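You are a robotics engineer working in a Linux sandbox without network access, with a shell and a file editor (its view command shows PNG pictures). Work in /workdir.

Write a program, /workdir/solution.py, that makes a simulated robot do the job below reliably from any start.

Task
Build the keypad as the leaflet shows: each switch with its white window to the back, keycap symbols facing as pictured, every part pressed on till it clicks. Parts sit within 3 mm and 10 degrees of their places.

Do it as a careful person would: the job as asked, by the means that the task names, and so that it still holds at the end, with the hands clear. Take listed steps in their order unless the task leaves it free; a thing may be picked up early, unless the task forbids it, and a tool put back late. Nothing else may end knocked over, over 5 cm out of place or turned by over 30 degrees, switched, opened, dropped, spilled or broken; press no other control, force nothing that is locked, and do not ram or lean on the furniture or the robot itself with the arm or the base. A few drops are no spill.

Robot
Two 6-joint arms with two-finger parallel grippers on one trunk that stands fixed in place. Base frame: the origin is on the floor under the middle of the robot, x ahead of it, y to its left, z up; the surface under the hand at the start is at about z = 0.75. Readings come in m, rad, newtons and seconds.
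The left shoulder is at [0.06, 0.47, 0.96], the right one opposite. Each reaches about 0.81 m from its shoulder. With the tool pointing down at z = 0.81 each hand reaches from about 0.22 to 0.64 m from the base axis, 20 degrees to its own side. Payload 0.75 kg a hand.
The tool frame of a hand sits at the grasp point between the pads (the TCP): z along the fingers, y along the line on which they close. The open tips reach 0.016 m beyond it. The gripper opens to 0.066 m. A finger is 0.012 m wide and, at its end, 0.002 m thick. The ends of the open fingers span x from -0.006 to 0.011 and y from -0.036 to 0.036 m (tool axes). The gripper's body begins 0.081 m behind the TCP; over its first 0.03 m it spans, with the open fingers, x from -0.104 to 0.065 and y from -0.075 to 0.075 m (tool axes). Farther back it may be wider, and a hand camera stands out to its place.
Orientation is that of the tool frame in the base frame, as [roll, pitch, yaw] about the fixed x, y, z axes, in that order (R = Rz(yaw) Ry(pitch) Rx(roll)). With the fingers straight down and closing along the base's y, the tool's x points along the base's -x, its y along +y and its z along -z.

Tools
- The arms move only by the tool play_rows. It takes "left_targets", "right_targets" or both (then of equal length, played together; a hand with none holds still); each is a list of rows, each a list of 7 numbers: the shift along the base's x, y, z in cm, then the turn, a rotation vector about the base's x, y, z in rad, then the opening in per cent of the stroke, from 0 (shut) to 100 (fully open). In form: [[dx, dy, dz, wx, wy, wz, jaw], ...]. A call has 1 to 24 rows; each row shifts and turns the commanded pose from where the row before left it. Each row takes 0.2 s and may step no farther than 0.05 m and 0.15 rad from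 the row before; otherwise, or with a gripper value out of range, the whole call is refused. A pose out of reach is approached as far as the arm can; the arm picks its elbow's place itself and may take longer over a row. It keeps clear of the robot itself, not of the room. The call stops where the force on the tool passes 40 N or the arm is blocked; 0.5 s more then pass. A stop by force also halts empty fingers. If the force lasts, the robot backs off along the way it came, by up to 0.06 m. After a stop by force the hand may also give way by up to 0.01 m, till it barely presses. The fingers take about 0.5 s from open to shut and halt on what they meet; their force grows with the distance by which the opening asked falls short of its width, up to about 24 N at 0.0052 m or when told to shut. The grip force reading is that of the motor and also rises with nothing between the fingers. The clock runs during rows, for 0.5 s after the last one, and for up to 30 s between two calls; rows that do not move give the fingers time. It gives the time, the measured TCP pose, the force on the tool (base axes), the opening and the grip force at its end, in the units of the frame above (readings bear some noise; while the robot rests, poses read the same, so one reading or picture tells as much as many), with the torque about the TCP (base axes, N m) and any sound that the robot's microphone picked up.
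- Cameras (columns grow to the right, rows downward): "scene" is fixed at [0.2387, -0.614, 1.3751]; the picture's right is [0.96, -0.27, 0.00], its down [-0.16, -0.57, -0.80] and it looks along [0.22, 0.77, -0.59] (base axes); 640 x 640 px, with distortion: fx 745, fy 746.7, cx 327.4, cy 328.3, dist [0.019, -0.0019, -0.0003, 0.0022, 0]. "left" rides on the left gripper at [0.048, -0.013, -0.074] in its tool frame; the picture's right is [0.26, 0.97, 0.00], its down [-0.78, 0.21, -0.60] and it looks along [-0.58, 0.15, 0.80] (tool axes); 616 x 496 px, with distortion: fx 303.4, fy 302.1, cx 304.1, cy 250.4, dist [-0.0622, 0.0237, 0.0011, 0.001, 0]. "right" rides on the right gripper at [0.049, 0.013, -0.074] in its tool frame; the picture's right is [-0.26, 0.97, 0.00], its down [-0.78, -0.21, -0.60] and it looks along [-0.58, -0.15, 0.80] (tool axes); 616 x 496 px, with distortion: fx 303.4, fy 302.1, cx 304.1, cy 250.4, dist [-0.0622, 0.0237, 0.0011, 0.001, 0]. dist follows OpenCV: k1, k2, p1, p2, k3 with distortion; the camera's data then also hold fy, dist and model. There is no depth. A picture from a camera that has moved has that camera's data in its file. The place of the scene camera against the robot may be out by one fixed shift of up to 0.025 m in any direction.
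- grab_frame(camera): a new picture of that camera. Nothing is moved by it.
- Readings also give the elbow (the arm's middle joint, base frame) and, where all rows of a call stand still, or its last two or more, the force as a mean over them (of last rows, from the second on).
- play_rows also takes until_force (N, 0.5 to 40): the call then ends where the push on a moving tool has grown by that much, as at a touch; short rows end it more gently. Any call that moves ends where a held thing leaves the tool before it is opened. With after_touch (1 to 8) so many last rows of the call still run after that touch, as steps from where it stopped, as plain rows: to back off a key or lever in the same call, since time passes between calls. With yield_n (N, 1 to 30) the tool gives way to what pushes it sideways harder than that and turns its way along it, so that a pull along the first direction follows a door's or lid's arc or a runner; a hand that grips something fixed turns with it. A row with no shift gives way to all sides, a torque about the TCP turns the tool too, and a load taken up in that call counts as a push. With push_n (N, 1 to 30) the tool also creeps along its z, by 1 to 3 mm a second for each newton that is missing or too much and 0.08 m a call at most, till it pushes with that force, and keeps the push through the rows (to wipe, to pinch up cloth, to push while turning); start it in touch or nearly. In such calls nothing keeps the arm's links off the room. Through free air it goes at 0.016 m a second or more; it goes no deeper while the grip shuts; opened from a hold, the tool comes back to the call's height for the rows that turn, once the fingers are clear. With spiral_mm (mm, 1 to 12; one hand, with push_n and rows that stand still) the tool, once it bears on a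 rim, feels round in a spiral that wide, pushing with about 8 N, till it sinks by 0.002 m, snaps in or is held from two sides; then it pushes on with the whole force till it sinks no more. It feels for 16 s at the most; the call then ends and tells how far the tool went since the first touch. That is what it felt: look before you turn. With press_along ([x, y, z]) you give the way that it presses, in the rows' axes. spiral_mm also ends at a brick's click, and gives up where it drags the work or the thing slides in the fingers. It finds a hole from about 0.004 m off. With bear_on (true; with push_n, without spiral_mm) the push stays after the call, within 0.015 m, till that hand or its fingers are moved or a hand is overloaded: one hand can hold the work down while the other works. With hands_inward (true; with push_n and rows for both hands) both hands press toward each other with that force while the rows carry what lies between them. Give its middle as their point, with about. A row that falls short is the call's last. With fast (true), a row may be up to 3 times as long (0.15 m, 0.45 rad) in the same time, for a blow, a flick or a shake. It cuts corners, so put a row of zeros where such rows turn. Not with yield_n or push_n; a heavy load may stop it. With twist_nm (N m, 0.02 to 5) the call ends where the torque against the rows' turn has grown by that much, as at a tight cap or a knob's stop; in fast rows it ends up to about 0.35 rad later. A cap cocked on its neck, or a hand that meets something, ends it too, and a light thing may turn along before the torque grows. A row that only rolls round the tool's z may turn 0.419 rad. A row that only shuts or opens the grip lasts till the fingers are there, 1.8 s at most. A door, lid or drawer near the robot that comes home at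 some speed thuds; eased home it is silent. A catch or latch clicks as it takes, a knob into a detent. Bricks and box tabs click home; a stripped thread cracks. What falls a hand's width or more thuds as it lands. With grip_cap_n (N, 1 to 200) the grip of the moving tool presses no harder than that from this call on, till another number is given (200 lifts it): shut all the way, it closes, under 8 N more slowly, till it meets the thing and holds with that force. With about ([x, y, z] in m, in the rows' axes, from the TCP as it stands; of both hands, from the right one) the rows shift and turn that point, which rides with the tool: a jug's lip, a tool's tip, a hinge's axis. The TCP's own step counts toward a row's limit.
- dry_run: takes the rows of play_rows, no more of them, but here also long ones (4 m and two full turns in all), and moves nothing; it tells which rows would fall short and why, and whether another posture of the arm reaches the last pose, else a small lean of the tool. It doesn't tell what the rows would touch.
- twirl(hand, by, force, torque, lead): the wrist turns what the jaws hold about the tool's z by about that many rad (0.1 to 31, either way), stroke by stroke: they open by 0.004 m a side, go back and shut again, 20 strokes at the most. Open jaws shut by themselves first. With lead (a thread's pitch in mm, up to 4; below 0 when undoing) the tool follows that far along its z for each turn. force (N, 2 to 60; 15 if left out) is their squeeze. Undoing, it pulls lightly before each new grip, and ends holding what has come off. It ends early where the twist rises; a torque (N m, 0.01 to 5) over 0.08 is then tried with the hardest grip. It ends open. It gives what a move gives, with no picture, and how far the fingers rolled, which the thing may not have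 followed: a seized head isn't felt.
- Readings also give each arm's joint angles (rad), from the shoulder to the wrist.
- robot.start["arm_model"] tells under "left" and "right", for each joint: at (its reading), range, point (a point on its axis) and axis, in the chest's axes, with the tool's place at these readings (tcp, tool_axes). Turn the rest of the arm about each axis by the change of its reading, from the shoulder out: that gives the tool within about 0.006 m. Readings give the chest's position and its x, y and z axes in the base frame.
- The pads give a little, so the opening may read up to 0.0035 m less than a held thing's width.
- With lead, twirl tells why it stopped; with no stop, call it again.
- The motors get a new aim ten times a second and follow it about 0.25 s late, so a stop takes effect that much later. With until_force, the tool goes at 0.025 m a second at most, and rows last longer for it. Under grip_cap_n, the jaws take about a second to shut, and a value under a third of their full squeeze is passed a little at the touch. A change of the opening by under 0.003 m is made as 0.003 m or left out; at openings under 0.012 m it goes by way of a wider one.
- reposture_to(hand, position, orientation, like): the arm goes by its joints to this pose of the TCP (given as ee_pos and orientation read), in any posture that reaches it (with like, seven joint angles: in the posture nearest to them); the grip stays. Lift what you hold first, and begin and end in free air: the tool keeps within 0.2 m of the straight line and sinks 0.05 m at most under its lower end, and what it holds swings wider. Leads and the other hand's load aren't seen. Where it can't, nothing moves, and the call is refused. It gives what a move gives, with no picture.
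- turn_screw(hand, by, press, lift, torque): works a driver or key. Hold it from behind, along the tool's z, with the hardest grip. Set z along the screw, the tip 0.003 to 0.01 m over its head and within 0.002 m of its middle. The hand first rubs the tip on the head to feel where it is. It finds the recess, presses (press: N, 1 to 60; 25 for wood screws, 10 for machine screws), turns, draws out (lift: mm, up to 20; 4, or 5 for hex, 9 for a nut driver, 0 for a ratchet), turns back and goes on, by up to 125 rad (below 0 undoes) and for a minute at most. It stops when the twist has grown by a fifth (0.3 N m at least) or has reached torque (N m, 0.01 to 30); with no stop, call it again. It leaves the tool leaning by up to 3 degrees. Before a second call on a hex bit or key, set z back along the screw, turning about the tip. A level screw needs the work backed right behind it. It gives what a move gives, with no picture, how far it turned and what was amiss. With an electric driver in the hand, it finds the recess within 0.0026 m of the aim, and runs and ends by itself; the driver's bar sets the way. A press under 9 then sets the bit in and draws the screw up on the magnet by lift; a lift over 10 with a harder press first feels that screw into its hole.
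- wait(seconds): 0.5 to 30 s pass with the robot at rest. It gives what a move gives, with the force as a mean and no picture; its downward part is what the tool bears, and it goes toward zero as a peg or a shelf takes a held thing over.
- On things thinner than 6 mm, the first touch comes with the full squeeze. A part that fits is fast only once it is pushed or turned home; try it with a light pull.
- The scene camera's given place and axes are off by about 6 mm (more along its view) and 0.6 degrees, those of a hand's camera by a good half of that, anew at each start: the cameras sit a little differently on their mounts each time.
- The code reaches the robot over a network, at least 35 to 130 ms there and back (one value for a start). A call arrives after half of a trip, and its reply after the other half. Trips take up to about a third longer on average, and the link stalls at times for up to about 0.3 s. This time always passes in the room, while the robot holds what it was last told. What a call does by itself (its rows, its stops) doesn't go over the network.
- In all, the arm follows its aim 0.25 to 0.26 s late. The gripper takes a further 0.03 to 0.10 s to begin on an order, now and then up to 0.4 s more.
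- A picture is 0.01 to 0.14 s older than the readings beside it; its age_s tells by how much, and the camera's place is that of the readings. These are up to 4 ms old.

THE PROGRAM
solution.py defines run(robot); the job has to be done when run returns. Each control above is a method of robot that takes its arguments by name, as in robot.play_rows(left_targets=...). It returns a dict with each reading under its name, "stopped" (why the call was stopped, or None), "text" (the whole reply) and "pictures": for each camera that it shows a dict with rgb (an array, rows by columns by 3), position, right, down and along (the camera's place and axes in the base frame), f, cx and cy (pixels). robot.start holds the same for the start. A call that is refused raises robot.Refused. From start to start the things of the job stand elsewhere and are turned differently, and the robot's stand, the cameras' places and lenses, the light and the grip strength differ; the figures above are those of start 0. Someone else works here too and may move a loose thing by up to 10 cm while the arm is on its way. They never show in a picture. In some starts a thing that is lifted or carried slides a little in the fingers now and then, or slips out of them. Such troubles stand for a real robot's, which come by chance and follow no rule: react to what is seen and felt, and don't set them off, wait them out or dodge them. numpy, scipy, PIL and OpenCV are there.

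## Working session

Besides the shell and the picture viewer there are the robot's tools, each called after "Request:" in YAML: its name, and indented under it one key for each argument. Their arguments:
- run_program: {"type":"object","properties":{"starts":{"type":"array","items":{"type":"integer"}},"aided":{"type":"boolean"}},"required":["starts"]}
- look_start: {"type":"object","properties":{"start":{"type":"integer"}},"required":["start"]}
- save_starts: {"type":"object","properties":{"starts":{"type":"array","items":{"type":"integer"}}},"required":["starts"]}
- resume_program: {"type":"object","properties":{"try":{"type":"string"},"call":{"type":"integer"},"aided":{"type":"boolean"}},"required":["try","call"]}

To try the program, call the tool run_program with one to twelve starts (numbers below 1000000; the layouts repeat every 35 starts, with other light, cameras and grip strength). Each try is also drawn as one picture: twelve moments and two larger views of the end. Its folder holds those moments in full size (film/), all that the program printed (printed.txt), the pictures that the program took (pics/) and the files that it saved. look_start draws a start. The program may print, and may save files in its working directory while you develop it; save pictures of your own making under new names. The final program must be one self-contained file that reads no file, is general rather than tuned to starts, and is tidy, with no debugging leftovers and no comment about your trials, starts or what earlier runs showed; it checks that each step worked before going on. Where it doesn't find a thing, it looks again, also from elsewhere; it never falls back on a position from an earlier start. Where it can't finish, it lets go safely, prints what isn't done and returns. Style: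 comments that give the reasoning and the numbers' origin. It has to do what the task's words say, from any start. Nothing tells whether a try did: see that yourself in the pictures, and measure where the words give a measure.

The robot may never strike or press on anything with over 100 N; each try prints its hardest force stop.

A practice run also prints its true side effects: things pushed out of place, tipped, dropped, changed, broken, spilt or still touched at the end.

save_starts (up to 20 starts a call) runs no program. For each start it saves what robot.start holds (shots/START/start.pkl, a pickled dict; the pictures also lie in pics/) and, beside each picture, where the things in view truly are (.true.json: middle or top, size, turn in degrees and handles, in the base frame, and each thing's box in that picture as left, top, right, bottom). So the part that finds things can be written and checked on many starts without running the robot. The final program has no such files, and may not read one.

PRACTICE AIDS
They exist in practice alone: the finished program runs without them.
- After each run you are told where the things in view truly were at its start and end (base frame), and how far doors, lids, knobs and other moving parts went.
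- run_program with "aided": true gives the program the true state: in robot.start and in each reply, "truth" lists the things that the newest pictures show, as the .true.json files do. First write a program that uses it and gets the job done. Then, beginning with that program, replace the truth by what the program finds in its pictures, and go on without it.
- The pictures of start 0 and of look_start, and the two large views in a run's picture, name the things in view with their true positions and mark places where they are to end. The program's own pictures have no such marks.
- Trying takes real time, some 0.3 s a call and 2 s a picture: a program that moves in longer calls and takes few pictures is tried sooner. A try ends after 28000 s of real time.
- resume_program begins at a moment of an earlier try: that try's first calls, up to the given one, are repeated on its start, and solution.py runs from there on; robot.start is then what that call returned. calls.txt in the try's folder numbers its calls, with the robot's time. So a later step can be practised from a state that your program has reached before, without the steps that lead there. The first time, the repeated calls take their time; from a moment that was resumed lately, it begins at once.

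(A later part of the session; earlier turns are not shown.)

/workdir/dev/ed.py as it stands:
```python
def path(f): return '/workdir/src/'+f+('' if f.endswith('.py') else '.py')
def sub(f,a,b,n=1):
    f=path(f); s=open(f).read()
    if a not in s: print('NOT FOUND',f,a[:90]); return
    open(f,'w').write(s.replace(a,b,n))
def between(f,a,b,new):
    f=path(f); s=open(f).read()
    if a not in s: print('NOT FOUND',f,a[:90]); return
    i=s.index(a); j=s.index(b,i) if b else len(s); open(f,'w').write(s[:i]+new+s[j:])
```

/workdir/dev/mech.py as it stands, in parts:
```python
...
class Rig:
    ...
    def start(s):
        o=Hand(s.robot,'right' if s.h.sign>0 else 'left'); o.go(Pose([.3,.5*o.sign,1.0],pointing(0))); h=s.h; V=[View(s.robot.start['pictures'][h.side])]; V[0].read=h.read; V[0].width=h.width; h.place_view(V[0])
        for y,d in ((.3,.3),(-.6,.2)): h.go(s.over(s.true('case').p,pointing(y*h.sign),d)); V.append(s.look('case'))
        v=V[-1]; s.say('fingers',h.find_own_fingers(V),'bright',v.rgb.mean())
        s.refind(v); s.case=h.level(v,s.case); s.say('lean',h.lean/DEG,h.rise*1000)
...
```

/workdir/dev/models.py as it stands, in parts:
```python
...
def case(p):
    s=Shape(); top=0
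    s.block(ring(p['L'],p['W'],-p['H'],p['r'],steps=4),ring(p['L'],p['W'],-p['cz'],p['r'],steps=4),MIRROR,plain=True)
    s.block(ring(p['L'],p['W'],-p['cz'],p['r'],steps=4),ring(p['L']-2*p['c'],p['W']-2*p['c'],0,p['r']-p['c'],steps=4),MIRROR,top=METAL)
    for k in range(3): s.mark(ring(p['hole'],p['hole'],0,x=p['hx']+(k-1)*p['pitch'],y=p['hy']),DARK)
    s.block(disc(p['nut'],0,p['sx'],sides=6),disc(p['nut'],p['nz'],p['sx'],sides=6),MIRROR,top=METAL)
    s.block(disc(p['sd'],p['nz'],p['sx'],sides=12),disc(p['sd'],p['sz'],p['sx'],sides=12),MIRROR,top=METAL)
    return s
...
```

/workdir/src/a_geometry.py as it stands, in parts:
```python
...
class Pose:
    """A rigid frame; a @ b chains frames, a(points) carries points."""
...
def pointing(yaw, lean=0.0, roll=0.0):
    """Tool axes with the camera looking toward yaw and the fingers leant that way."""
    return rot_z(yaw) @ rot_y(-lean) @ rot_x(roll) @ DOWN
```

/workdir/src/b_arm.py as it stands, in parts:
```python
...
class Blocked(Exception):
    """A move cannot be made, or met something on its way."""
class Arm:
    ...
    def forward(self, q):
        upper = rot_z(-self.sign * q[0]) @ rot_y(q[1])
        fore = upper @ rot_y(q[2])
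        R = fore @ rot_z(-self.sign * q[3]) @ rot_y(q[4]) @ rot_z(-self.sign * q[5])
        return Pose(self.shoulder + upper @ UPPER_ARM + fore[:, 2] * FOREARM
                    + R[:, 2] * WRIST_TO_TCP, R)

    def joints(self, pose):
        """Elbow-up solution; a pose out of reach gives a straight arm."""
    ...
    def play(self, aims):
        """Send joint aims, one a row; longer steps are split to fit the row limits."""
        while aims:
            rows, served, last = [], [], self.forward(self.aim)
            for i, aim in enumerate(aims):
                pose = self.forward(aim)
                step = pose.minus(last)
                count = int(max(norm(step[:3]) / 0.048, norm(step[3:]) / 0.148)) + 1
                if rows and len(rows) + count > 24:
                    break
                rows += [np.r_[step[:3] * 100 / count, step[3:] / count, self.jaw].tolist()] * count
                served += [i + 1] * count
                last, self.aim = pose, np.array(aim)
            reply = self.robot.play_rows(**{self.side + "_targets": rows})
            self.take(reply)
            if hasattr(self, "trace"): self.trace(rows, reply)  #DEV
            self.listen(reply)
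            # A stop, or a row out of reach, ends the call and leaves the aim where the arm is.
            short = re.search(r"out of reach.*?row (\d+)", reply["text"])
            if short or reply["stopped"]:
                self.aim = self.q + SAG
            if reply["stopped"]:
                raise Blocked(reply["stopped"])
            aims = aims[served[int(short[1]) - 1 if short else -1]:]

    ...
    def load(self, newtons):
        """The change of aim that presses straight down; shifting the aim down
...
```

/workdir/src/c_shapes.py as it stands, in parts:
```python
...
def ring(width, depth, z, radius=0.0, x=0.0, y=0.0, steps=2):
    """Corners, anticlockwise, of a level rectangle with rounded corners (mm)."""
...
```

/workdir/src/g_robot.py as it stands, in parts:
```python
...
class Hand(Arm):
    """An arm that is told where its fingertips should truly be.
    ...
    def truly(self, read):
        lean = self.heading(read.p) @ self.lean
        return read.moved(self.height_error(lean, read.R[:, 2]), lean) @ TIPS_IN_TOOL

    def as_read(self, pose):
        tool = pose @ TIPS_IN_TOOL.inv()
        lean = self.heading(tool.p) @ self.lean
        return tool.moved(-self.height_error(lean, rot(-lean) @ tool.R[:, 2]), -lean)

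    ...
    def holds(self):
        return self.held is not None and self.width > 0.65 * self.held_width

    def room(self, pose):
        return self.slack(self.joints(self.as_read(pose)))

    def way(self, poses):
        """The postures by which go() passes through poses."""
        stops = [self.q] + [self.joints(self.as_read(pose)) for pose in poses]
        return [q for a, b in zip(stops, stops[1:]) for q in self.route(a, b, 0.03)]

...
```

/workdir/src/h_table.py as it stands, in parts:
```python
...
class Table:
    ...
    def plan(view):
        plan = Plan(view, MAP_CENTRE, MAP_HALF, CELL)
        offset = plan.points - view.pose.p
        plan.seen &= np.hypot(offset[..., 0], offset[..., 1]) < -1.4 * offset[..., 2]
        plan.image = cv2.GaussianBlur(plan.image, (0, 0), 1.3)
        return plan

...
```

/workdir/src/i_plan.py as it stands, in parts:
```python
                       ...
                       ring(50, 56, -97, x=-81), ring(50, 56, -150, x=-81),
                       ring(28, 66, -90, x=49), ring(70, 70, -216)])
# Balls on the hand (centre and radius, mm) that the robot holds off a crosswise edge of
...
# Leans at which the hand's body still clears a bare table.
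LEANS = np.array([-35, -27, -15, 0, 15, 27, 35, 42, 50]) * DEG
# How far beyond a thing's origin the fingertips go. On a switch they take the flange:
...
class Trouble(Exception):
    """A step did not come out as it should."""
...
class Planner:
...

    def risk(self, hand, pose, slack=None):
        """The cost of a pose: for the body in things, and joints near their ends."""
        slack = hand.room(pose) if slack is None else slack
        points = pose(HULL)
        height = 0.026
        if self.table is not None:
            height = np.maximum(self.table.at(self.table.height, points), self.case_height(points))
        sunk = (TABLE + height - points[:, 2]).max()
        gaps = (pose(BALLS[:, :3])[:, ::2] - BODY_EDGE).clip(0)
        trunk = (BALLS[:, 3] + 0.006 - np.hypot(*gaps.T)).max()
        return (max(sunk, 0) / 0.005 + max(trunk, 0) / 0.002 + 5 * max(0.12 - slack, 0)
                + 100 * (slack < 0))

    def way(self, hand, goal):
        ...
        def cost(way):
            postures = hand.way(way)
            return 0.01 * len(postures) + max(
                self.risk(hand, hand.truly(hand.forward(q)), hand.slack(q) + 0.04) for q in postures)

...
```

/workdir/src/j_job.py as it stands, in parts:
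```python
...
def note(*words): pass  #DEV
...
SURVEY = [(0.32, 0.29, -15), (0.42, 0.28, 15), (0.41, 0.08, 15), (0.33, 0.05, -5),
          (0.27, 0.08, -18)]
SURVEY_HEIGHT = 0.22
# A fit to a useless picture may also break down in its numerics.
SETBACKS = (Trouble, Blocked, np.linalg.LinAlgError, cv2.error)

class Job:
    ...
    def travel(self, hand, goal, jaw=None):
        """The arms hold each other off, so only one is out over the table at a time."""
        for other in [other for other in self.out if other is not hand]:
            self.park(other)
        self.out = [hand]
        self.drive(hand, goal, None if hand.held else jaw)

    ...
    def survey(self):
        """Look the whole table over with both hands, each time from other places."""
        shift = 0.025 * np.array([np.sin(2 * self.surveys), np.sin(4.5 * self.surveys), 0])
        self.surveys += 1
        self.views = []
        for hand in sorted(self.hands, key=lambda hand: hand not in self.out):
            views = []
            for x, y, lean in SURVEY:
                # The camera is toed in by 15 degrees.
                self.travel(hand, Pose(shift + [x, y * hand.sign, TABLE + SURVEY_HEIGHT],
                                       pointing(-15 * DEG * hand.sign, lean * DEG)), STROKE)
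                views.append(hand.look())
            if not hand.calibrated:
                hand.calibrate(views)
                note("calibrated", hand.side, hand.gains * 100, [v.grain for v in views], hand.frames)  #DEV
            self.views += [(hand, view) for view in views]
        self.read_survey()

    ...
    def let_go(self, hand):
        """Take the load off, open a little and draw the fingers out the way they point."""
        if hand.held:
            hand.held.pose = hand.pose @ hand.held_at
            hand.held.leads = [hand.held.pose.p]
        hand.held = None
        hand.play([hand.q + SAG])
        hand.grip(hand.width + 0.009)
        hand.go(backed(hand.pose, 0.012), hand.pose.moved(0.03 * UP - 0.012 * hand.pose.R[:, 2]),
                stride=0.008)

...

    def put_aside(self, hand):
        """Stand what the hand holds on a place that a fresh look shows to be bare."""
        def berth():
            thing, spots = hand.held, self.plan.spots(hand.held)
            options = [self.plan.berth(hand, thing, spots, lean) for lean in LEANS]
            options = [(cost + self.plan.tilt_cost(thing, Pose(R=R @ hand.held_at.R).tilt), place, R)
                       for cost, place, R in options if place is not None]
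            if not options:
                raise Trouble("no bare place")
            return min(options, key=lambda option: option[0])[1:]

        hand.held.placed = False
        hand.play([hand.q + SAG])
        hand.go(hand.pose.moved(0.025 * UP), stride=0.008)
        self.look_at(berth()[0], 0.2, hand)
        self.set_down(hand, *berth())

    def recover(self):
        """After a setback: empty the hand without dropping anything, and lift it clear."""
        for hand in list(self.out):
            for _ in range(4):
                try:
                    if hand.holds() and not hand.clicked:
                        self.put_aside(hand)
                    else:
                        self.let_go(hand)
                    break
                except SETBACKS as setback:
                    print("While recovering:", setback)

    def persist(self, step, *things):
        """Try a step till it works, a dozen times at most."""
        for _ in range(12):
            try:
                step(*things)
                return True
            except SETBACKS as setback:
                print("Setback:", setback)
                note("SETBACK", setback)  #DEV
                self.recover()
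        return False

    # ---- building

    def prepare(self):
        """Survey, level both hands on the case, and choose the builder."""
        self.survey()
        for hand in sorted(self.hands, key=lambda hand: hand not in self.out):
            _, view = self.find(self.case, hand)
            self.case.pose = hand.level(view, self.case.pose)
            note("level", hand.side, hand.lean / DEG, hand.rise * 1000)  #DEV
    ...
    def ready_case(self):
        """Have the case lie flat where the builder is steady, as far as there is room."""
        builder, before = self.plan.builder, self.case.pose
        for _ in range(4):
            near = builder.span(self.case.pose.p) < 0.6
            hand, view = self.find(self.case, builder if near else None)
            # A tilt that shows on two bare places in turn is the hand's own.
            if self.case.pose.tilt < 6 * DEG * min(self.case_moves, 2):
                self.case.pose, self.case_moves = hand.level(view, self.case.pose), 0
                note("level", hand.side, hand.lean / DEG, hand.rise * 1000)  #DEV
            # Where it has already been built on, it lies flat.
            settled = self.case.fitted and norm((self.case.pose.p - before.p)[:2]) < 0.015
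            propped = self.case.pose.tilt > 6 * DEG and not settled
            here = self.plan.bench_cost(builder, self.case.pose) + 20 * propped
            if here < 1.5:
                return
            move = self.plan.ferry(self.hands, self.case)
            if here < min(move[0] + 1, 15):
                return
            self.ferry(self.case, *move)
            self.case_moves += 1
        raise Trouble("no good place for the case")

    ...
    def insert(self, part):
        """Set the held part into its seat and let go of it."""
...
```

```bash
cd /workdir; cat dev/smoke.py | head -40; cat > /tmp/sv.py <<'E'
import sys; sys.path.insert(0,'/workdir/src')
from j_job import *
import pickle
class Rb: start=pickle.load(open('/workdir/shots/0/start.pkl','rb'))
h=Hand(Rb,'left')
for lean in ([0,0,0],[0,.1,0],[0,-.1,0]):
  h.lean=np.array(lean,float)
  for n in range(5):
    shift = 0.025 * np.array([np.sin(2 * n), np.sin(4.5 * n), 0])
    print(lean,n,[round(h.joints(h.as_read(Pose(shift+[x,y,TABLE+SURVEY_HEIGHT],pointing(-15*DEG,l*DEG))))[2],2) for x,y,l in SURVEY])
E
python /tmp/sv.py; cat src/h_table.py | sed -n 1,140p
```

```text
"""smoke.py RUN: the planner on a logged survey, with true poses."""
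import sys,time; sys.path.insert(0,'/workdir/dev')
from data import *
from j_job import *
def setup(pat):
    L=runlog(pat)
    class R: start=pickle.load(open('/workdir/shots/0/start.pkl','rb'))
    j=Job(R); V=[]
    for d in L[:8]:
        v=load(d); v.image*=[e['gains'] for e in L if e['side']==d['side']][-1]/d['gains']; V.append(v)
    j.plan.table=Table(V); T=L[9]['truth']
    for p in j.parts+[j.case]: t=T[p.name]; p.pose=Pose(np.array(t['centre'])+[0,0,.005*(p is j.case)],rot_z(t['yaw']*DEG))
    j.plan.builder=j.hands[0]; return j,V
def yl(R): return f"y{np.arctan2(-R[0,1],R[1,1])/DEG:.0f}/l{np.arcsin(-R[2,0])/DEG:.0f}"
if __name__=='__main__':
    j,V=setup(sys.argv[1]); pl=j.plan; j.parts[4].pose.R=rot_x(np.pi); t=time.time()
    for p in (j.case,j.parts[0],j.parts[4],j.parts[6]):
        m=pl.ferry(j.hands,p); print(p.name,round(m[0],1),m[1].side,yl(m[2]),m[3]*1000,yl(m[4]),p is j.case or pl.final_grasp(p,3) is not None,[leads(V,p,pl.table,[])[0]*1000] if p is not j.case else '')
    c,pose=pl.vantage(j.hands[0],j.parts[0].pose.p,.16,True); pl.way(j.hands[0],pose); print('ok %.1fs'%(time.time()-t))
    t=pl.table; im=np.zeros(t.top.shape+(3,),'uint8'); im[...,0]=np.clip(t.around*900,0,255); im[t.top]=(40,40,200); im[t.bare]=(90,160,90); cv2.imwrite('/tmp/m.png',im[70:400][::-1,::-1])
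[0, 0, 0] 0 [np.float64(1.76), np.float64(1.82), np.float64(1.22), np.float64(0.96), np.float64(1.16)]
[0, 0, 0] 1 [np.float64(1.62), np.float64(1.69), np.float64(0.99), np.float64(0.62), np.float64(0.91)]
[0, 0, 0] 2 [np.float64(1.84), np.float64(1.9), np.float64(1.34), np.float64(1.1), np.float64(1.27)]
[0, 0, 0] 3 [np.float64(1.82), np.float64(1.88), np.float64(1.34), np.float64(1.11), np.float64(1.28)]
[0, 0, 0] 4 [np.float64(1.63), np.float64(1.69), np.float64(1.02), np.float64(0.66), np.float64(0.94)]
[0, 0.1, 0] 0 [np.float64(1.83), np.float64(1.89), np.float64(1.34), np.float64(1.11), np.float64(1.27)]
[0, 0.1, 0] 1 [np.float64(1.7), np.float64(1.77), np.float64(1.13), np.float64(0.84), np.float64(1.05)]
[0, 0.1, 0] 2 [np.float64(1.91), np.float64(1.97), np.float64(1.44), np.float64(1.23), np.float64(1.38)]
[0, 0.1, 0] 3 [np.float64(1.89), np.float64(1.95), np.float64(1.44), np.float64(1.24), np.float64(1.38)]
[0, 0.1, 0] 4 [np.float64(1.7), np.float64(1.77), np.float64(1.16), np.float64(0.87), np.float64(1.08)]
[0, -0.1, 0] 0 [np.float64(1.68), np.float64(1.74), np.float64(1.09), np.float64(0.78), np.float64(1.03)]
[0, -0.1, 0] 1 [np.float64(1.53), np.float64(1.6), np.float64(0.82), np.float64(0.2), np.float64(0.72)]
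[0, -0.1, 0] 2 [np.float64(1.77), np.float64(1.82), np.float64(1.22), np.float64(0.95), np.float64(1.16)]
[0, -0.1, 0] 3 [np.float64(1.75), np.float64(1.8), np.float64(1.22), np.float64(0.97), np.float64(1.17)]
[0, -0.1, 0] 4 [np.float64(1.54), np.float64(1.6), np.float64(0.85), np.float64(0.2), np.float64(0.76)]
from f_parts import *  #DEV
# --------------------------------------------------------------- the table

# The map covers all that the arms reach, in cells of 2 mm.
MAP_CENTRE, MAP_HALF, CELL = np.array([0.42, 0.03, TABLE]), 0.46, 2 * MM


def distance_from(mask):
    return cv2.distanceTransform((~mask).astype(np.uint8), cv2.DIST_L2, 5) * CELL


class Table:
    """Where the wooden top is, what stands round it, and where it is bare."""

    def __init__(self, views):
        plans = [self.plan(view) for view in views]
        self.points = plans[0].points
        x = self.points[..., 0]
        # What stands hides wood in some views but never shows it in a wrong place.
        wood = np.any([plan.seen & (wooden(plan.image) > 0.5) for plan in plans], 0)
        wood = distance_from(distance_from(~wood) > 7 * MM) < 8 * MM
        _, labels, stats, _ = cv2.connectedComponentsWithStats(wood.astype(np.uint8))
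        top = labels == 1 + stats[1:, cv2.CC_STAT_AREA].argmax()
        # Closing over 4 cm takes in whatever lies on the top or at its edge.
        outside = np.pad((distance_from(top) > 0.04)[1:-1, 1:-1], 1, constant_values=True)
        self.top = distance_from(outside) > 0.04
        ends = np.where(self.top, x, 0).max(0)[np.abs(self.points[0, :, 1] - 0.05) < 0.15]
        self.leaflet = np.percentile(ends, 30)
        # The leaflet leans back by 15 degrees. Its neighbours on the bench stand up
        # to 0.11 high, and from 0.2 in front of it.
        self.off = distance_from(self.top)
        beyond = np.minimum(self.off / np.tan(15 * DEG), 0.28)
        self.around = np.where(x > self.leaflet, beyond,
                               np.minimum(beyond, 0.11) * (x > self.leaflet - 0.2))
        self.bare, self.yellow = np.zeros_like(self.top), np.zeros_like(self.top)
        for plan in plans:
            self.note(plan)

    @staticmethod
    def plan(view):
        plan = Plan(view, MAP_CENTRE, MAP_HALF, CELL)
        offset = plan.points - view.pose.p
        plan.seen &= np.hypot(offset[..., 0], offset[..., 1]) < -1.4 * offset[..., 2]
        plan.image = cv2.GaussianBlur(plan.image, (0, 0), 1.3)
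        return plan

    def note(self, plan):
        """Bare is what looks like wood and has no edge but the thin streaks of its grain."""
        shade = np.log(plan.image + 12)
        slope = np.hypot(cv2.Sobel(shade, -1, 1, 0), cv2.Sobel(shade, -1, 0, 1)).max(2) / 8
        seen = distance_from(~plan.seen) > 3 * CELL
        # The racks are of a yellower wood, with a hue of 60 against the table's 52.
        rack = tints(cv2.GaussianBlur(plan.image, (0, 0), 2))[0] > 56.5
        marked = ((wooden(plan.image) < 0.5) | (slope > 0.04) | rack).astype(np.float32)
        self.bare[seen] = (self.top & (cv2.GaussianBlur(marked, (0, 0), 2) < 0.45))[seen]
        self.yellow[seen] = (rack & (wooden(plan.image) > 0.5))[seen]
        # The blur round the yellow cap has that hue too, but is far smaller than a rack.
        _, labels, stats, _ = cv2.connectedComponentsWithStats(self.yellow.astype(np.uint8))
        self.racks = self.yellow & (stats[:, cv2.CC_STAT_AREA] > 0.04 ** 2 / CELL ** 2)[labels]
        self.room = distance_from(~self.bare)
        # Things on the top are under 0.026 high; 0.008 is a margin.
        self.height = self.around + np.where(self.room > 0.01, 0.008, 0.026)

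    def at(self, layer, points):
        cells = np.round((np.asarray(points)[..., :2] - self.points[0, 0, :2]) / CELL).astype(int)
        cells = np.clip(cells, 0, len(layer) - 1)
        return layer[cells[..., 0], cells[..., 1]]


def distinct(found, gap):
    """Pairs of (merit, place), the best first, without those within gap of a better one."""
    chosen = []
    for merit, place in sorted(found, key=lambda pair: -pair[0]):
        if all(norm(place - other) > gap for _, other in chosen):
            chosen.append((merit, place))
    return chosen


def sightings(view, part, table):
    """Blobs of the part's colour and size on the table, as (merit, place)."""
    image = cv2.GaussianBlur(view.image, (0, 0), 0.8)
    free = np.ones(image.shape[:2], np.uint8)
    for cover in view.covers:
        paint(free, cover, 0)
    free = cv2.erode(free, np.ones((5, 5)))
    masks, ground = [colouring(part, image) > 0.5], wooden(image)
    if part.hue is None:
        # Unless it glares, the knob is far darker than what lies round it. That alone
        # tells it from the case, on which it may have fallen.
        bright = image.mean(2).clip(0, 255).astype(np.uint8)
        dark = bright < 0.45 * cv2.medianBlur(bright, 75)
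        ground = np.maximum(ground, 0.5 * masks[0] * ~dark)
        masks = [masks[0] | dark, dark]
    masks = [cv2.morphologyEx(mask * free, cv2.MORPH_CLOSE, np.ones((3, 3))) for mask in masks]
    found = []
    for contour in itertools.chain(*(
            cv2.findContours(mask, cv2.RETR_EXTERNAL, cv2.CHAIN_APPROX_SIMPLE)[0] for mask in masks)):
        centre, sides, _ = cv2.minAreaRect(contour)
        place = view.on_level(centre, TABLE + 0.012)
        # A dropped part may have rolled on to the grey bench at either side. The nearest
        # things there that look like parts are 0.1 from the edge.
        aside = 0 < table.at(table.off, place) < 0.06 and 0.25 < place[0] < table.leaflet
        if min(sides) < 3 or not (aside or table.at(table.top, place)):
            continue
        pixel = ((place - view.pose.p) @ view.pose.R[:, 2]) / view.focal[0]
        misfit = np.log((np.array(sides) + 1) * pixel / (part.width + MM))
        around = view.project(place + disc(50, -8, sides=24) * MM)
        around = around[view.inside(around)].astype(int)[:, ::-1]
        shown = free[tuple(around.T)]
        support = 0.3 if aside else (ground[tuple(around.T)] @ shown + 1) / (shown.sum() + 2)
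        merit = support * np.exp(-0.5 * misfit @ misfit / 0.3 ** 2)
        if merit > 0.05:
            found.append((merit, place))
    return distinct(found, 5 * MM)


def leads(views, part, table, taken):
    """Places where the part may be, the likeliest first; those taken by other parts are
    unlikely. A drawing on the leaflet lands on another place of the table from every
    view, so it finds no support."""
    found = [sightings(view, part, table) for view in views]
    ranked = []
    for _, place in itertools.chain(*found):
        near = [max([merit for merit, other in some if norm(other - place) < 0.018], default=0)
                for some in found]
        merit = sum(near) / (1 + sum(view.shows(place) for view in views))
        ranked.append((merit * (0.1 if any(norm(place - p) < 0.012 for p in taken) else 1), place))
    leads.last = distinct(ranked, 0.02)  #DEV
    return [place for _, place in distinct(ranked, 0.02)[:3]]


def case_sightings(view, centre, half, count):
    """Level poses at which the edges in the picture run like the case's outline and
    its three holes. Directions are taken twice over, so that their sign drops out."""
    cell = 1.5 * MM
    plan = Plan(view, np.r_[centre[:2], TABLE + CASE_HEIGHT], half, cell)
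    shade = np.log(plan.image + 12)
    gx, gy = cv2.Sobel(shade, -1, 0, 1) / 8, cv2.Sobel(shade, -1, 1, 0) / 8
    xx, yy, xy = (gx * gx).sum(2), (gy * gy).sum(2), (gx * gy).sum(2)
    cos, sin = (cv2.GaussianBlur(f / (xx + yy + 0.05 ** 2) * plan.seen, (0, 0), 1.3)
```

```bash
cd /workdir/dev; cat ed.py; cat > /tmp/e1.py <<'E'
import sys; sys.path.insert(0,'/workdir/dev')
from ed import *
sub('i_plan',"""ring(28, 66, -90, x=49), ring(70, 70, -216)])""","""ring(42, 66, -86, x=52), ring(70, 70, -216)])""")
sub('i_plan',"35, 42, 50]","35, 42]")
sub('i_plan','''    def risk(self, hand, pose, slack=None):
        """The cost of a pose: for the body in things, and joints near their ends."""
        slack = hand.room(pose) if slack is None else slack
''','''    def risk(self, hand, pose, leeway=0.0):
        """The cost of a pose: for the body in things, joints near their ends, and a nearly
        straight elbow, with which friction reads as a large force."""
        q = hand.posture(pose)
        slack = hand.slack(q) + leeway
''')
sub('i_plan',"+ 100 * (slack < 0))","+ 100 * (slack < 0) + 6 * max(0.7 - q[2], 0))")
sub('i_plan',"self.risk(hand, hand.truly(hand.forward(q)), hand.slack(q) + 0.04) for q in postures)","self.risk(hand, hand.truly(hand.forward(q)), 0.04) for q in postures)")
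sub('g_robot','''    def room(self, pose):
        return self.slack(self.joints(self.as_read(pose)))
''','''    def posture(self, pose):
        return self.joints(self.as_read(pose))
''')
sub('g_robot',"[self.joints(self.as_read(pose)) for pose in poses]","[self.posture(pose) for pose in poses]")
sub('b_arm','''            reply = self.robot.play_rows(**{self.side + "_targets": rows})
''','''            try:
                reply = self.robot.play_rows(**{self.side + "_targets": rows})
            except self.robot.Refused as refusal:
                self.aim = before
                raise Blocked(str(refusal)) from refusal
''')
sub('b_arm','''            rows, served, last = [], [], self.forward(self.aim)
''','''            rows, served, before, last = [], [], self.aim, self.forward(self.aim)
''')
sub('j_job','''        shift = 0.025 * np.array([np.sin(2 * self.surveys), np.sin(4.5 * self.surveys), 0])
''','''        ahead, aside = 0.02 * np.sin(2 * self.surveys), 0.035 * abs(np.sin(4.5 * self.surveys))
''')
sub('j_job','''                # The camera is toed in by 15 degrees.
                self.travel(hand, Pose(shift + [x, y * hand.sign, TABLE + SURVEY_HEIGHT],
                                       pointing(-15 * DEG * hand.sign, lean * DEG)), STROKE)
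''','''                place = [x + ahead, (y + aside) * hand.sign, TABLE + SURVEY_HEIGHT]
                # The camera is toed in by 15 degrees.
                self.travel(hand, Pose(place, pointing(-15 * DEG * hand.sign, lean * DEG)), STROKE)
''')
sub('j_job',"SETBACKS = (Trouble, Blocked, np.linalg.LinAlgError, cv2.error)","SETBACKS = (Trouble, Blocked, ValueError, LookupError, cv2.error)")
sub('j_job','''        hand.held = None
        hand.play([hand.q + SAG])
''','''        self.case_moves += hand.held is self.case
        hand.held = None
        hand.play([hand.q + SAG])
''')
sub('j_job','''            self.case_moves += 1
        raise''','''        raise''')
sub('j_job',"def put_aside(self, hand):","def put_aside(self, hand, steepest):")
sub('j_job',"options = [self.plan.berth(hand, thing, spots, lean) for lean in LEANS]","options = [self.plan.berth(hand, thing, spots, lean)\n                       for lean in LEANS[np.abs(LEANS) <= steepest]]")
between('j_job','    def recover(self):','    # ---- building','''    def recover(self):
        """After a setback: empty the hand without dropping anything, and lift it clear."""
        for hand in self.out:
            if hand.holds() and not hand.clicked:
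                # Each time it fails, the hand keeps its body higher over the table.
                self.put_aside(hand, max(36 - 10 * self.mishaps, 1) * DEG)
            else:
                self.let_go(hand)

    def persist(self, step, *things):
        """Try a step till it works. Each new try begins with empty hands."""
        self.mishaps = 0
        for attempt in range(16):
            try:
                if attempt:
                    self.mishaps += 1
                    self.recover()
                    self.mishaps = 0
                step(*things)
                return True
            except SETBACKS as setback:
                print("Setback:", setback)
                note("SETBACK", setback)  #DEV
        return False

''')
E
sed -n 1,30p ed.py >/dev/null; echo
```

```text
def path(f): return '/workdir/src/'+f+('' if f.endswith('.py') else '.py')
def sub(f,a,b,n=1):
    f=path(f); s=open(f).read()
    if a not in s: print('NOT FOUND',f,a[:90]); return
    open(f,'w').write(s.replace(a,b,n))
def between(f,a,b,new):
    f=path(f); s=open(f).read()
    if a not in s: print('NOT FOUND',f,a[:90]); return
    i=s.index(a); j=s.index(b,i) if b else len(s); open(f,'w').write(s[:i]+new+s[j:])
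```

```bash
cd /workdir/dev; python - <<'E'
s=open('/tmp/e1.py').read()
i=s.index("between('j_job','    def recover")
s=s[:i]+'''between('j_job','    def recover(self):','    # ---- building',\'\'\'    def recover(self):
        """After a setback: empty the hand without dropping anything, and lift it clear.
        Each further try keeps the hand's body higher over the table."""
        for steepest in (35, 27, 15, 0):
            try:
                for hand in list(self.out):
                    if hand.holds() and not hand.clicked:
                        self.put_aside(hand, steepest * DEG)
                    else:
                        self.let_go(hand)
                return
            except SETBACKS as setback:
                print("While recovering:", setback)
                note("RECOVERING", setback)  #DEV
        raise Trouble("the hand does not come free")

    def persist(self, step, *things):
        """Try a step till it works, a dozen times at most."""
        for attempt in range(12):
            try:
                if attempt:
                    self.recover()
                step(*things)
                return True
            except SETBACKS as setback:
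                print("Setback:", setback)
                note("SETBACK", setback)  #DEV
        return False

\'\'\')
sub('j_job',\'\'\'        for hand in list(self.out):
            self.persist(self.park, hand)
        missing = [part.name for part in self.parts if part not in self.case.fitted]
\'\'\',\'\'\'        missing = [part.name for part in self.parts if part not in self.case.fitted]
        if missing:
            self.persist(self.recover)
        for hand in list(self.out):
            self.persist(self.park, hand)
\'\'\')
'''
exec(s)
E
grep -n "\.room(" ../src/*.py *.py; sed -i 's/    class R: start=/    class R: Refused=KeyError; start=/' smoke.py; cd ..; python dev/smoke.py 027_start47; cat dev/resume.py
```

```text
cov.py:10:        if h.sign>0: print((x,y,l),'slack %.2f risk %.1f'%(h.room(p),j.plan.risk(h,p)),end='; ')
good1.py:1339:        slack = hand.room(pose) if slack is None else slack
mech.py:90:        h=s.h; flip=max((0,np.pi),key=lambda f:min(h.room(Pose(s.case.p,pointing(s.case.yaw+f))),h.room(Pose([*xy,.78],pointing(yaw+f))))-.01*abs(h.joints(Pose(s.case.p,pointing(s.case.yaw+f)))[5]))
case 0.9 left y-54/l-0 [300.  80. 750.] y-75/l-0 True 
blue switch 0.1 left y-82/l-0 [310.  50. 750.] y-60/l-0 True [array([472.7, 326.1, 762. ])]
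green cap 9.8 left y90/l-35 [300.  90. 750.] y-90/l42 False [array([491.2, 148.1, 762. ])]
knob 0.2 left y120/l-15 [310.  50. 750.] y-60/l-15 False [array([570.9, 147.4, 762. ])]
ok 2.4s
"""Resume harness: DONE parts are taken as fitted; the case's pose comes from CASE."""
import sys; sys.path.insert(0,'/workdir/dev')
import watch
from watch import *
def make(done,case,upto=7):
    def run(robot):
        pics={s:robot.grab_frame(camera=s)['pictures'][s] for s in('left','right')}
        st=dict(robot.play_rows(left_targets=[[0,0,0,0,0,0,100]],right_targets=[[0,0,0,0,0,0,100]])); st['pictures']=pics
        class R:
            start=st; play_rows=robot.play_rows; grab_frame=robot.grab_frame
        w=Watch(R)
        try:
            j=Job(R); j.case.fitted=j.parts[:done]; j.plan.loose=j.parts[done:]
            j.case.pose=Pose([case[0],case[1],.772],rot_z(case[2]*DEG)); j.parts=j.parts[done:upto]
            j.build(); j.finish()
        except Exception: w.note('CRASH',traceback.format_exc()); print('CRASH',traceback.format_exc()[-300:])
        finally: w.done()
    return run
```

```bash
cd /workdir; cat src/c_shapes.py src/f_parts.py
```

```text
from a_geometry import *  #DEV
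# ------------------------------------------------------------------ shapes

# What a surface looks like.
NOTHING, BODY, WHITE, DARK, METAL, MIRROR, TINTED, RIBBED, VAGUE = range(9)
# How far the edges of each can be trusted.
TRUST = np.array([1, 1, 1, 1, 1, 0.3, 0.3, 0.6, 0])


def ring(width, depth, z, radius=0.0, x=0.0, y=0.0, steps=2):
    """Corners, anticlockwise, of a level rectangle with rounded corners (mm)."""
    corners = []
    for k, (sx, sy) in enumerate([(1, 1), (-1, 1), (-1, -1), (1, -1)]):
        for a in (k + np.linspace(0, 1, steps + 1 if radius else 1)) * np.pi / 2:
            corners.append([x + sx * (width / 2 - radius) + radius * np.cos(a),
                            y + sy * (depth / 2 - radius) + radius * np.sin(a), z])
    return np.array(corners)


def disc(diameter, z, x=0.0, y=0.0, sides=20):
    a = np.arange(sides) * 2 * np.pi / sides
    return np.c_[x + diameter / 2 * np.cos(a), y + diameter / 2 * np.sin(a), np.full(sides, z)]


class Shape:
    """Convex blocks stacked along z, with flat marks on them. Faces that share a
    label form one smooth surface and show no edge between them."""

    def __init__(self, scale=1.0):
        self.unit = scale * MM
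        self.points = np.zeros((0, 3))
        self.faces, self.labels, self.spans = [], [], []
        self.normals, self.anchors = np.zeros((0, 3)), np.zeros((0, 3))
        self.looks = [NOTHING]

    def label(self, look):
        self.looks.append(look)
        return len(self.looks) - 1

    def face(self, corners, label, span):
        corners = np.asarray(corners) * self.unit
        normal = np.cross(corners, np.roll(corners, -1, 0)).sum(0)
        self.faces.append(len(self.points) + np.arange(len(corners)))
        self.points = np.vstack([self.points, corners])
        self.normals = np.vstack([self.normals, normal / norm(normal)])
        self.anchors = np.vstack([self.anchors, corners[0]])
        self.labels.append(label)
        self.spans.append(span)

    def block(self, low, high, look, top=None, plain=False):
        span = (low[0][2] * MM, high[0][2] * MM)
        side = self.label(look)
        for i in range(len(low)):
            self.face([low[i - 1], low[i], high[i], high[i - 1]], side, span)
        self.face(low[::-1], side if plain else self.label(look), span)
        self.face(high, side if plain else self.label(look if top is None else top), span)
        return self

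    def mark(self, corners, look):
        """A mark on the block added last."""
        self.face(corners, self.label(look), self.spans[-1])
        return self

    def facing(self, eye):
        """The faces seen from eye (own axes), farthest block first."""
        spans = np.array(self.spans)
        gap = np.maximum(spans[:, 0] - eye[2], eye[2] - spans[:, 1])
        front = np.einsum("ij,ij->i", self.normals, eye - self.anchors) > 0
        return [i for i in np.argsort(-gap, kind="stable") if front[i]]


# Sizes (mm) were fitted to close pictures, scaled by the usual key pitch of 19.05.
# The case's origin is the middle of its top, with x toward the shaft and y to the
# back; a part's origin is its middle.
CASE_HEIGHT = 22 * MM
KEY_X = (-38.05, -19.0, 0.05)
SHAFT_X = 36.0


def case_shape():
    edge = ring(120, 54, -1, 6, steps=4)
    shape = Shape().block(ring(120, 54, -22, 6, steps=4), edge, MIRROR, plain=True)
    shape.block(edge, ring(118, 52, 0, 5, steps=4), METAL)
    for x in KEY_X:
        shape.mark(ring(14.7, 14.7, 0, x=x), DARK)
    shape.block(disc(12.5, 0, SHAFT_X, sides=6), disc(12.5, 1, SHAFT_X, sides=6), MIRROR)
    return shape.block(disc(6, 1, SHAFT_X, sides=12), disc(6, 13, SHAFT_X, sides=12), MIRROR)


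def switch_shape():
    def stem(z):
        arm = np.array([[2, -0.6, z], [2, 0.6, z], [0.6, 0.6, z]])
        return np.vstack([arm @ rot_z(k * np.pi / 2).T for k in range(4)])

    shape = Shape(1.018).block(disc(4, -9, sides=8), disc(4, -5.6, sides=8), DARK, plain=True)
    shape.block(ring(13.5, 13.5, -5.6), ring(13.7, 13.7, -0.8), DARK, plain=True)
    shape.block(ring(15.6, 15.6, -0.8), ring(15.6, 15.6, 0), BODY)
    shape.block(ring(13.8, 13.8, 0, 0.6, steps=1), ring(13.35, 13.35, 5.3, 0.6, steps=1), BODY)
    shape.mark(ring(7.95, 3.25, 5.3, y=4.75), WHITE)
    return shape.block(stem(5.3), stem(9), TINTED)


def cap_shape(marks, look):
    shoulder = ring(14.9, 14.9, 3.9, 0.9)
    shape = Shape(1.015).block(ring(18, 18, -4.6, 1), shoulder, BODY)
    shape.mark(ring(4.6, 4.6, -4.6)[::-1], DARK)
    shape.block(shoulder, ring(14.4, 14.4, 4.6, 0.9), BODY, plain=True)
    for corners in marks:
        shape.mark(corners, look)
    return shape


def arrow(tip, base, half):
    corners = [(tip, 0, 4.6), (base, half, 4.6), (base, -half, 4.6)]
    return corners if tip > base else corners[::-1]


def knob_shape():
    shape = Shape().block(disc(21.2, -7.7, sides=24), disc(21, 7.7, sides=24), RIBBED, top=BODY)
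    return shape.mark(disc(6, -7.7, sides=10)[::-1], RIBBED)
from e_hand import *  #DEV
# ------------------------------------------------------------------- parts

# The bare table top, once each camera's colour cast is taken out (see tints).
WOOD_HUE = 52
WOOD_RGB = np.array([101.3, 78.3, 60.4])


class Part:
    """A thing to be handled. width is what the jaws read on it; the seat is its
    place in the case's frame, and rim the height at which it first meets the case."""

    def __init__(self, name, kind, shape, width, seat=(0, 0, 0), rim=0.0, hue=None, pale=None):
        self.name, self.kind, self.shape = name, kind, shape
        self.width, self.seat, self.rim = width * MM, Pose(np.array(seat) * MM), rim * MM
        self.hue, self.pale = hue, pale
        self.top = shape.points[:, 2].max()
        self.sink = {"switch": 0.6, "cap": 0.9, "knob": 1.5, "case": 0}[kind] * MM
        # A fit is not believed under the first score, and is clear over the second.
        self.doubtful, self.clear = (0.4, 0.55) if kind == "case" else (0.9, 1.35)
        self.pose = None
        self.leads = []
        self.missed = []
        self.placed = False
        self.presses = self.alarms = 0
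        self.fitted = []

    def group(self):
        """Its shape with those of the parts fitted to it, in its own frame."""
        return [(self.shape, Pose())] + [(part.shape, part.seat) for part in self.fitted]

    def floor(self, pose):
        return pose(self.shape.points)[:, 2].min()

    def across(self, line):
        return np.ptp(self.pose(self.shape.points) @ line)


def part_list():
    """The parts in the leaflet's order. hue (degrees) and pale (the weakest tint
    that is still this colour) are in the terms of tints; glare weakens them."""
    switch = switch_shape()
    back = cap_shape([arrow(-4.8, 0, 3.5), arrow(0.2, 4.95, 3.5)], DARK)
    play = cap_shape([arrow(4.7, -3.5, 4.7)], WHITE)
    record = cap_shape([disc(6.7, 4.6, y=1.65, sides=16), ring(8.6, 2, 4.6, y=-3.9)], WHITE)
    return [Part("blue switch", "switch", switch, 14.4, (KEY_X[0], 0, 0.8), 5.6, 253, 0.07),
            Part("orange switch", "switch", switch, 14.4, (KEY_X[1], 0, 0.8), 5.6, 47, 0.17),
            Part("purple switch", "switch", switch, 14.4, (KEY_X[2], 0, 0.8), 5.6, 305, 0.09),
            Part("yellow cap", "cap", back, 17, (KEY_X[0], 0, 12), 14.7, 76, 0.17),
            Part("green cap", "cap", play, 17, (KEY_X[1], 0, 12), 14.7, 152, 0.12),
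            Part("red cap", "cap", record, 17, (KEY_X[2], 0, 12), 14.7, 29, 0.17),
            Part("knob", "knob", knob_shape(), 21, (SHAFT_X, 0, 10), 20.7)]


def tints(image):
    """Hue (degrees), strength of tint and brightness of each pixel. The offsets
    calm the grain in dark places and take out the room's warm light."""
    r, g, b = np.moveaxis(np.maximum(image, 0), -1, 0)
    total = r + g + b + 24
    x, y = (r - g) / total - 0.01, (r + g - 2 * b) / total / np.sqrt(3) - 0.03
    return np.degrees(np.arctan2(y, x)), np.hypot(x, y), total / 3 - 8


def ramp(value, middle, width):
    return np.clip(0.5 + (value - middle) / width, 0, 1)


def hue_gap(hue, other):
    return np.abs((hue - other + 180) % 360 - 180)


def wooden(image):
    """0 to 1 for each pixel: how much it has the colour of the table or the racks."""
    hue, tint, _ = tints(image)
    return ramp(tint, 0.06, 0.03) * ramp(-tint, -0.28, 0.04) * ramp(-hue_gap(hue, WOOD_HUE), -22, 8)


def colourless(hue, tint):
    warmth = tint * np.cos((hue - WOOD_HUE) * DEG)
    return ramp(-warmth, -0.04, 0.05) * ramp(-tint, -0.13, 0.04)


def colouring(part, image):
    """0 to 1 for each pixel: how much it has the part's colour."""
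    hue, tint, _ = tints(image)
    if part.hue is None:
        return colourless(hue, tint)
    # Red, orange and yellow lie only some 23 degrees apart.
    limit = 12 if part.hue < 100 else 26
    # Wood and racks come in hues round 57, where it takes a stronger tint to stand out.
    pale = part.pale + 0.11 * np.exp(-(hue_gap(hue, 57) / 9) ** 2)
    match = ramp(tint, pale, 0.08) * ramp(-hue_gap(hue, part.hue), -limit, 0.6 * limit)
    if part.name == "yellow cap":
        # Overexposed, its red is cut off first, which leaves a pale and greenish yellow.
        match = np.maximum(match, ramp(tint, 0.06, 0.04) * ramp(-hue_gap(hue, 96), -12, 6))
    return match


def central_blob(mask, scale):
    """The mask's pieces round its middle, without specks and streaks; scale is in pixels a metre."""
    solid = cv2.GaussianBlur(mask.astype(np.float32), (0, 0), 0.8 * MM * scale) > 0.6
    count, labels, stats, centres = cv2.connectedComponentsWithStats(solid.astype(np.uint8))
    if count == 1:
        return solid
    gaps = np.linalg.norm(centres - len(mask) / 2, axis=1) / scale
    main = 1 + np.argmax((stats[:, cv2.CC_STAT_AREA] * np.exp(-(gaps / 0.012) ** 2))[1:])
    own = np.linalg.norm(centres - centres[main], axis=1) / scale < 0.011
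    own[0] = False
    return cv2.GaussianBlur(own[labels].astype(np.float32), (0, 0), 1.2 * MM * scale) > 0.04


class Patch:
    """The pixels round a part, each with its vote for and against every look."""

    def __init__(self, view, part, place, covers=None):
        self.view, self.part, self.place = view, part, place
        self.covers = view.covers if covers is None else covers
        self.scale = view.focal[0] / max((place - view.pose.p) @ view.pose.R[:, 2], 0.05)
        half = int(20 * MM * self.scale)
        self.origin = view.project(place).astype(int) - half
        self.size = np.array([2 * half + 1] * 2)
        pixels = self.origin + np.stack(np.meshgrid(*[np.arange(2 * half + 1)] * 2), -1)
        image = view.sample(pixels)
        calm = cv2.GaussianBlur(image, (0, 0), 0.3 * MM * self.scale + 0.02 * view.grain)
        free = view.inside(pixels, 0).astype(np.uint8)
        for cover in self.covers:
            paint(free, cover - self.origin, 0)
        hue, tint, bright = tints(calm)
        # A held part lies in deep shade. Brightened, its colour comes back; but so does
        # the brown of the fingers, which is too near to orange and yellow.
        dim = covers is not None and part.hue is not None and not 40 < part.hue < 100
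        self.body = colouring(part, calm * (3 if dim else 1)) * free
        shade = (bright + 0.1) / (np.percentile(bright, 75) + 0.1)
        if part.kind == "knob" and covers is None:
            if np.mean(self.body * (shade > 0.5)) > 0.3:
                # So much light grey is the case, against which only darkness tells.
                self.body = ramp(-shade, -0.42, 0.15) * ramp(-tint, -0.15, 0.06)
            else:
                # Its sides mirror the wood, but are darker than any shadow on it.
                self.body = np.maximum(self.body, ramp(-shade, -0.3, 0.1))
            # Beyond the table's edge all is dark, so only what light ground encloses counts.
            ground = np.zeros_like(free)
            paint(ground, cv2.convexHull(cv2.findNonZero((shade > 0.5).astype(np.uint8)))[:, 0], 1)
            free &= ground
            self.body *= free
        self.free = free
        self.body *= central_blob(self.body, self.scale)
        self.area = max(self.body.sum(), 1e-6)
        self.centre = (self.body[..., None] * pixels).sum((0, 1)) / self.area
        sure = self.body > 0.5
        self.shows = sure.sum() > 30 * (MM * self.scale) ** 2
        lit = np.percentile(bright[sure], 75) + 1 if self.shows else 99
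        white = ramp(bright / lit, 1.1, 0.4) * ramp(-tint, -0.16, 0.08)
        # Black plastic may glare, but stays without colour.
        dark = np.maximum(ramp(-bright / lit, -0.6, 0.3), colourless(hue, tint)) * (1 - self.body)
        self.votes = np.zeros((len(TRUST),) + free.shape, np.float32)
        self.votes[BODY] = self.votes[TINTED] = (2 * self.body - 1) * free
        self.votes[WHITE] = (white - 1 + (1 - self.body) * (0.5 + 0.5 * white)) * free
        self.votes[DARK] = (0.9 * dark - 0.4 - 0.6 * self.body) * free
        self.votes[RIBBED] = np.maximum(self.votes[BODY], (0.7 * ramp(-shade, -0.5, 0.3) - 0.7) * free)

    def looks(self, pose):
        labels, looks, _ = draw(self.view, [(self.part.shape, pose)], self.origin, self.size)
        return looks[labels]

    def agreement(self, looks):
        """About 1 where the drawn looks account for all of the colour seen."""
        return float(np.take_along_axis(self.votes, looks[None], 0).sum() / max(self.area, 20))

    def centred(self, R):
        """The part with these axes, laid over the colour."""
        pose = Pose(self.view.beside(self.centre, self.place), R)
        looks = self.looks(pose)
        moments = cv2.moments(np.isin(looks, (BODY, TINTED, RIBBED)) * self.free)
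        drawn = np.array([moments["m10"], moments["m01"]]) / max(moments["m00"], 1)
        shift = np.round(self.centre - self.origin - drawn).astype(int)
        pose.p = self.view.beside(self.view.project(pose.p) + shift, self.place)
        return self.agreement(np.roll(looks, shift[::-1], (0, 1))), pose

    def refine(self, start, spread, axes=np.eye(3), prior=None):
        """A score, about 1.6 for a true fit, and the pose laid on the edges."""
        pose, edges = fit(self.view, [(self.part.shape, Pose())], start, spread, prior,
                          (max(3, 1.4 * MM * self.scale), 2.2, 1.5, 1, 0.8), self.covers, axes)
        return self.agreement(self.looks(pose)) + edges, pose

    def settle(self, start, looseness):
        return self.refine(start, [6 * MM] * 3 + [looseness, looseness, 20 * DEG])

    def search(self, attitudes, count, looseness):
        ranked = sorted((self.centred(R) for R in attitudes), key=lambda c: -c[0])
        starts = []
        for _, pose in ranked:
            if len(starts) < count and all(norm(pose.minus(s)[3:]) > 25 * DEG for s in starts):
                starts.append(pose)
        return best(self.settle(start, looseness) for start in starts)


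def best(results):
    return max(results, key=lambda result: result[0], default=(0.0, None))


def leaning(part, tilts):
    """Axes, some 20 degrees apart, of a part that leans any way by one of these tilts."""
    for tilt in np.array(tilts) * DEG:
        count = max(1, int(round(16 * np.sin(tilt))))
        for way in np.arange(count) * 2 * np.pi / count:
            lean = rot(tilt * np.array([np.cos(way), np.sin(way), 0]))
            for spin in np.arange(0, 1 if part.kind == "knob" else 360, 15) * DEG:
                yield lean @ rot_z(spin)


def tipped(part, tilts):
    """Axes of a part that has tipped over one of its edges by one of these tilts."""
    spins = [0] if part.kind == "knob" else [0, 90, 180, 270]
    for way, tilt, spin in itertools.product(range(0, 360, 15), tilts, spins):
        yield rot_z(way * DEG) @ rot_x(tilt * DEG) @ rot_z(spin * DEG)


def recognise(view, part, place):
    """The score and pose of the part, if its colour shows near place. Most parts
    stand upright, so another attitude has to fit clearly better."""
    patch = Patch(view, part, place)
    for _ in range(2):
        if not patch.shows:
            return 0.0, None
        patch = Patch(view, part, view.on_level(patch.centre, place[2]))
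    # A switch may also rest on its pin or its stem and one edge.
    rests = {"switch": [29, 80, 100, 150], "cap": [103], "knob": [90]}[part.kind]
    results = [patch.search(leaning(part, [0]), 4, 1.5 * DEG),
               patch.search(leaning(part, [180]), 2, 1.5 * DEG),
               patch.search(tipped(part, rests), 5, 4 * DEG),
               patch.search(leaning(part, [25, 45]), 4, 10 * DEG)]
    recognise.last = results  #DEV
    doubts = [0, 0.04, 0.08, 0.1 if results[3][1].tilt > 20 * DEG else 9]
    return results[np.argmax([score - doubt for (score, _), doubt in zip(results, doubts)])]


def follow(view, part):
    """The score and pose of a part near its last pose, with each side tried as its back."""
    last = part.pose
    patch = Patch(view, part, last.p)
    if not patch.shows:
        return 0.0, None
    patch = Patch(view, part, view.beside(patch.centre, last.p))
    axis, R, looseness = last.R[:, 2], last.R, 6 * DEG
    if abs(axis[2]) > np.cos(10 * DEG):
        R, looseness = rot(swing(axis, np.sign(axis[2]) * UP)) @ R, 1.5 * DEG
    spins = [0] if part.kind == "knob" else np.arange(4) * np.pi / 2
    return best([patch.search([R @ rot_z(spin) for spin in spins], 4, looseness),
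                 patch.settle(Pose(last.p, R), looseness)])


def in_hand(view, part, last, sign):
    """The score and pose of a held part. The pads fix it across; along them it may
    have slid or pitched. Only the finger on the camera's side hides any of it."""
    patch = Patch(view, part, view.hand(last.p), [view.covers[1 if sign > 0 else 0]])
    square = pointing(np.round(Pose(R=DOWN @ last.R).yaw / np.pi) * np.pi).T
    # On its thin flange a switch can also roll, till its housing meets a pad.
    across, roll = (0.6, 5) if part.kind == "switch" else (0.4, 1.5)
    # The knob's depth is known better from touch than from its dim outline.
    depth = 0.1 if part.kind == "knob" else 1.0
    spread = [2 * MM, across * MM, depth * MM, roll * DEG, 2.5 * DEG, 1.2 * DEG]

    def lying(x, z, pitch):
        return view.hand @ Pose([last.p[0] + x * MM, 0, last.p[2] + z * MM], rot_y(pitch) @ square)

    def merit(score, pose):
        """A part seldom pitches, while a shaded side easily looks as if it had."""
        return score - abs(rotvec(view.hand.R.T @ pose.R @ square.T)[1]) / (40 * DEG)

    near = patch.refine(lying(0, 0, 0.7 * rotvec(last.R @ square.T)[1]), spread, view.hand.R)
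    if merit(*near) > 1.4:
        return near
    starts = [lying(x, z * depth, pitch * DEG) for x, z, pitch
              in itertools.product(range(-4, 5, 2), (-2, 0, 2), range(-24, 25, 12))]
    starts.sort(key=lambda pose: -merit(patch.agreement(patch.looks(pose)), pose))
    far = max((patch.refine(start, spread, view.hand.R) for start in starts[:4]),
              key=lambda result: merit(*result))
    return far if far[0] > part.doubtful and merit(*far) > merit(*near) + 0.1 else near


def at_seat(view, part, case):
    """The score of the part, if it shows in or on its seat, and its pose against that seat."""
    seat = case @ part.seat
    patch = Patch(view, part, seat.p)
    if not patch.shows:
        return 0.0, Pose()
    spins = [0] if part.kind == "knob" else np.arange(4) * np.pi / 2
    spread = [1.5 * MM] * 2 + [3 * MM] + [5 * DEG] * 3
    score, pose = best(patch.refine(seat @ Pose(rise * MM * UP, rot_z(spin)), spread)
                       for spin in spins for rise in (0, 3))
    return score, seat.inv() @ pose
```

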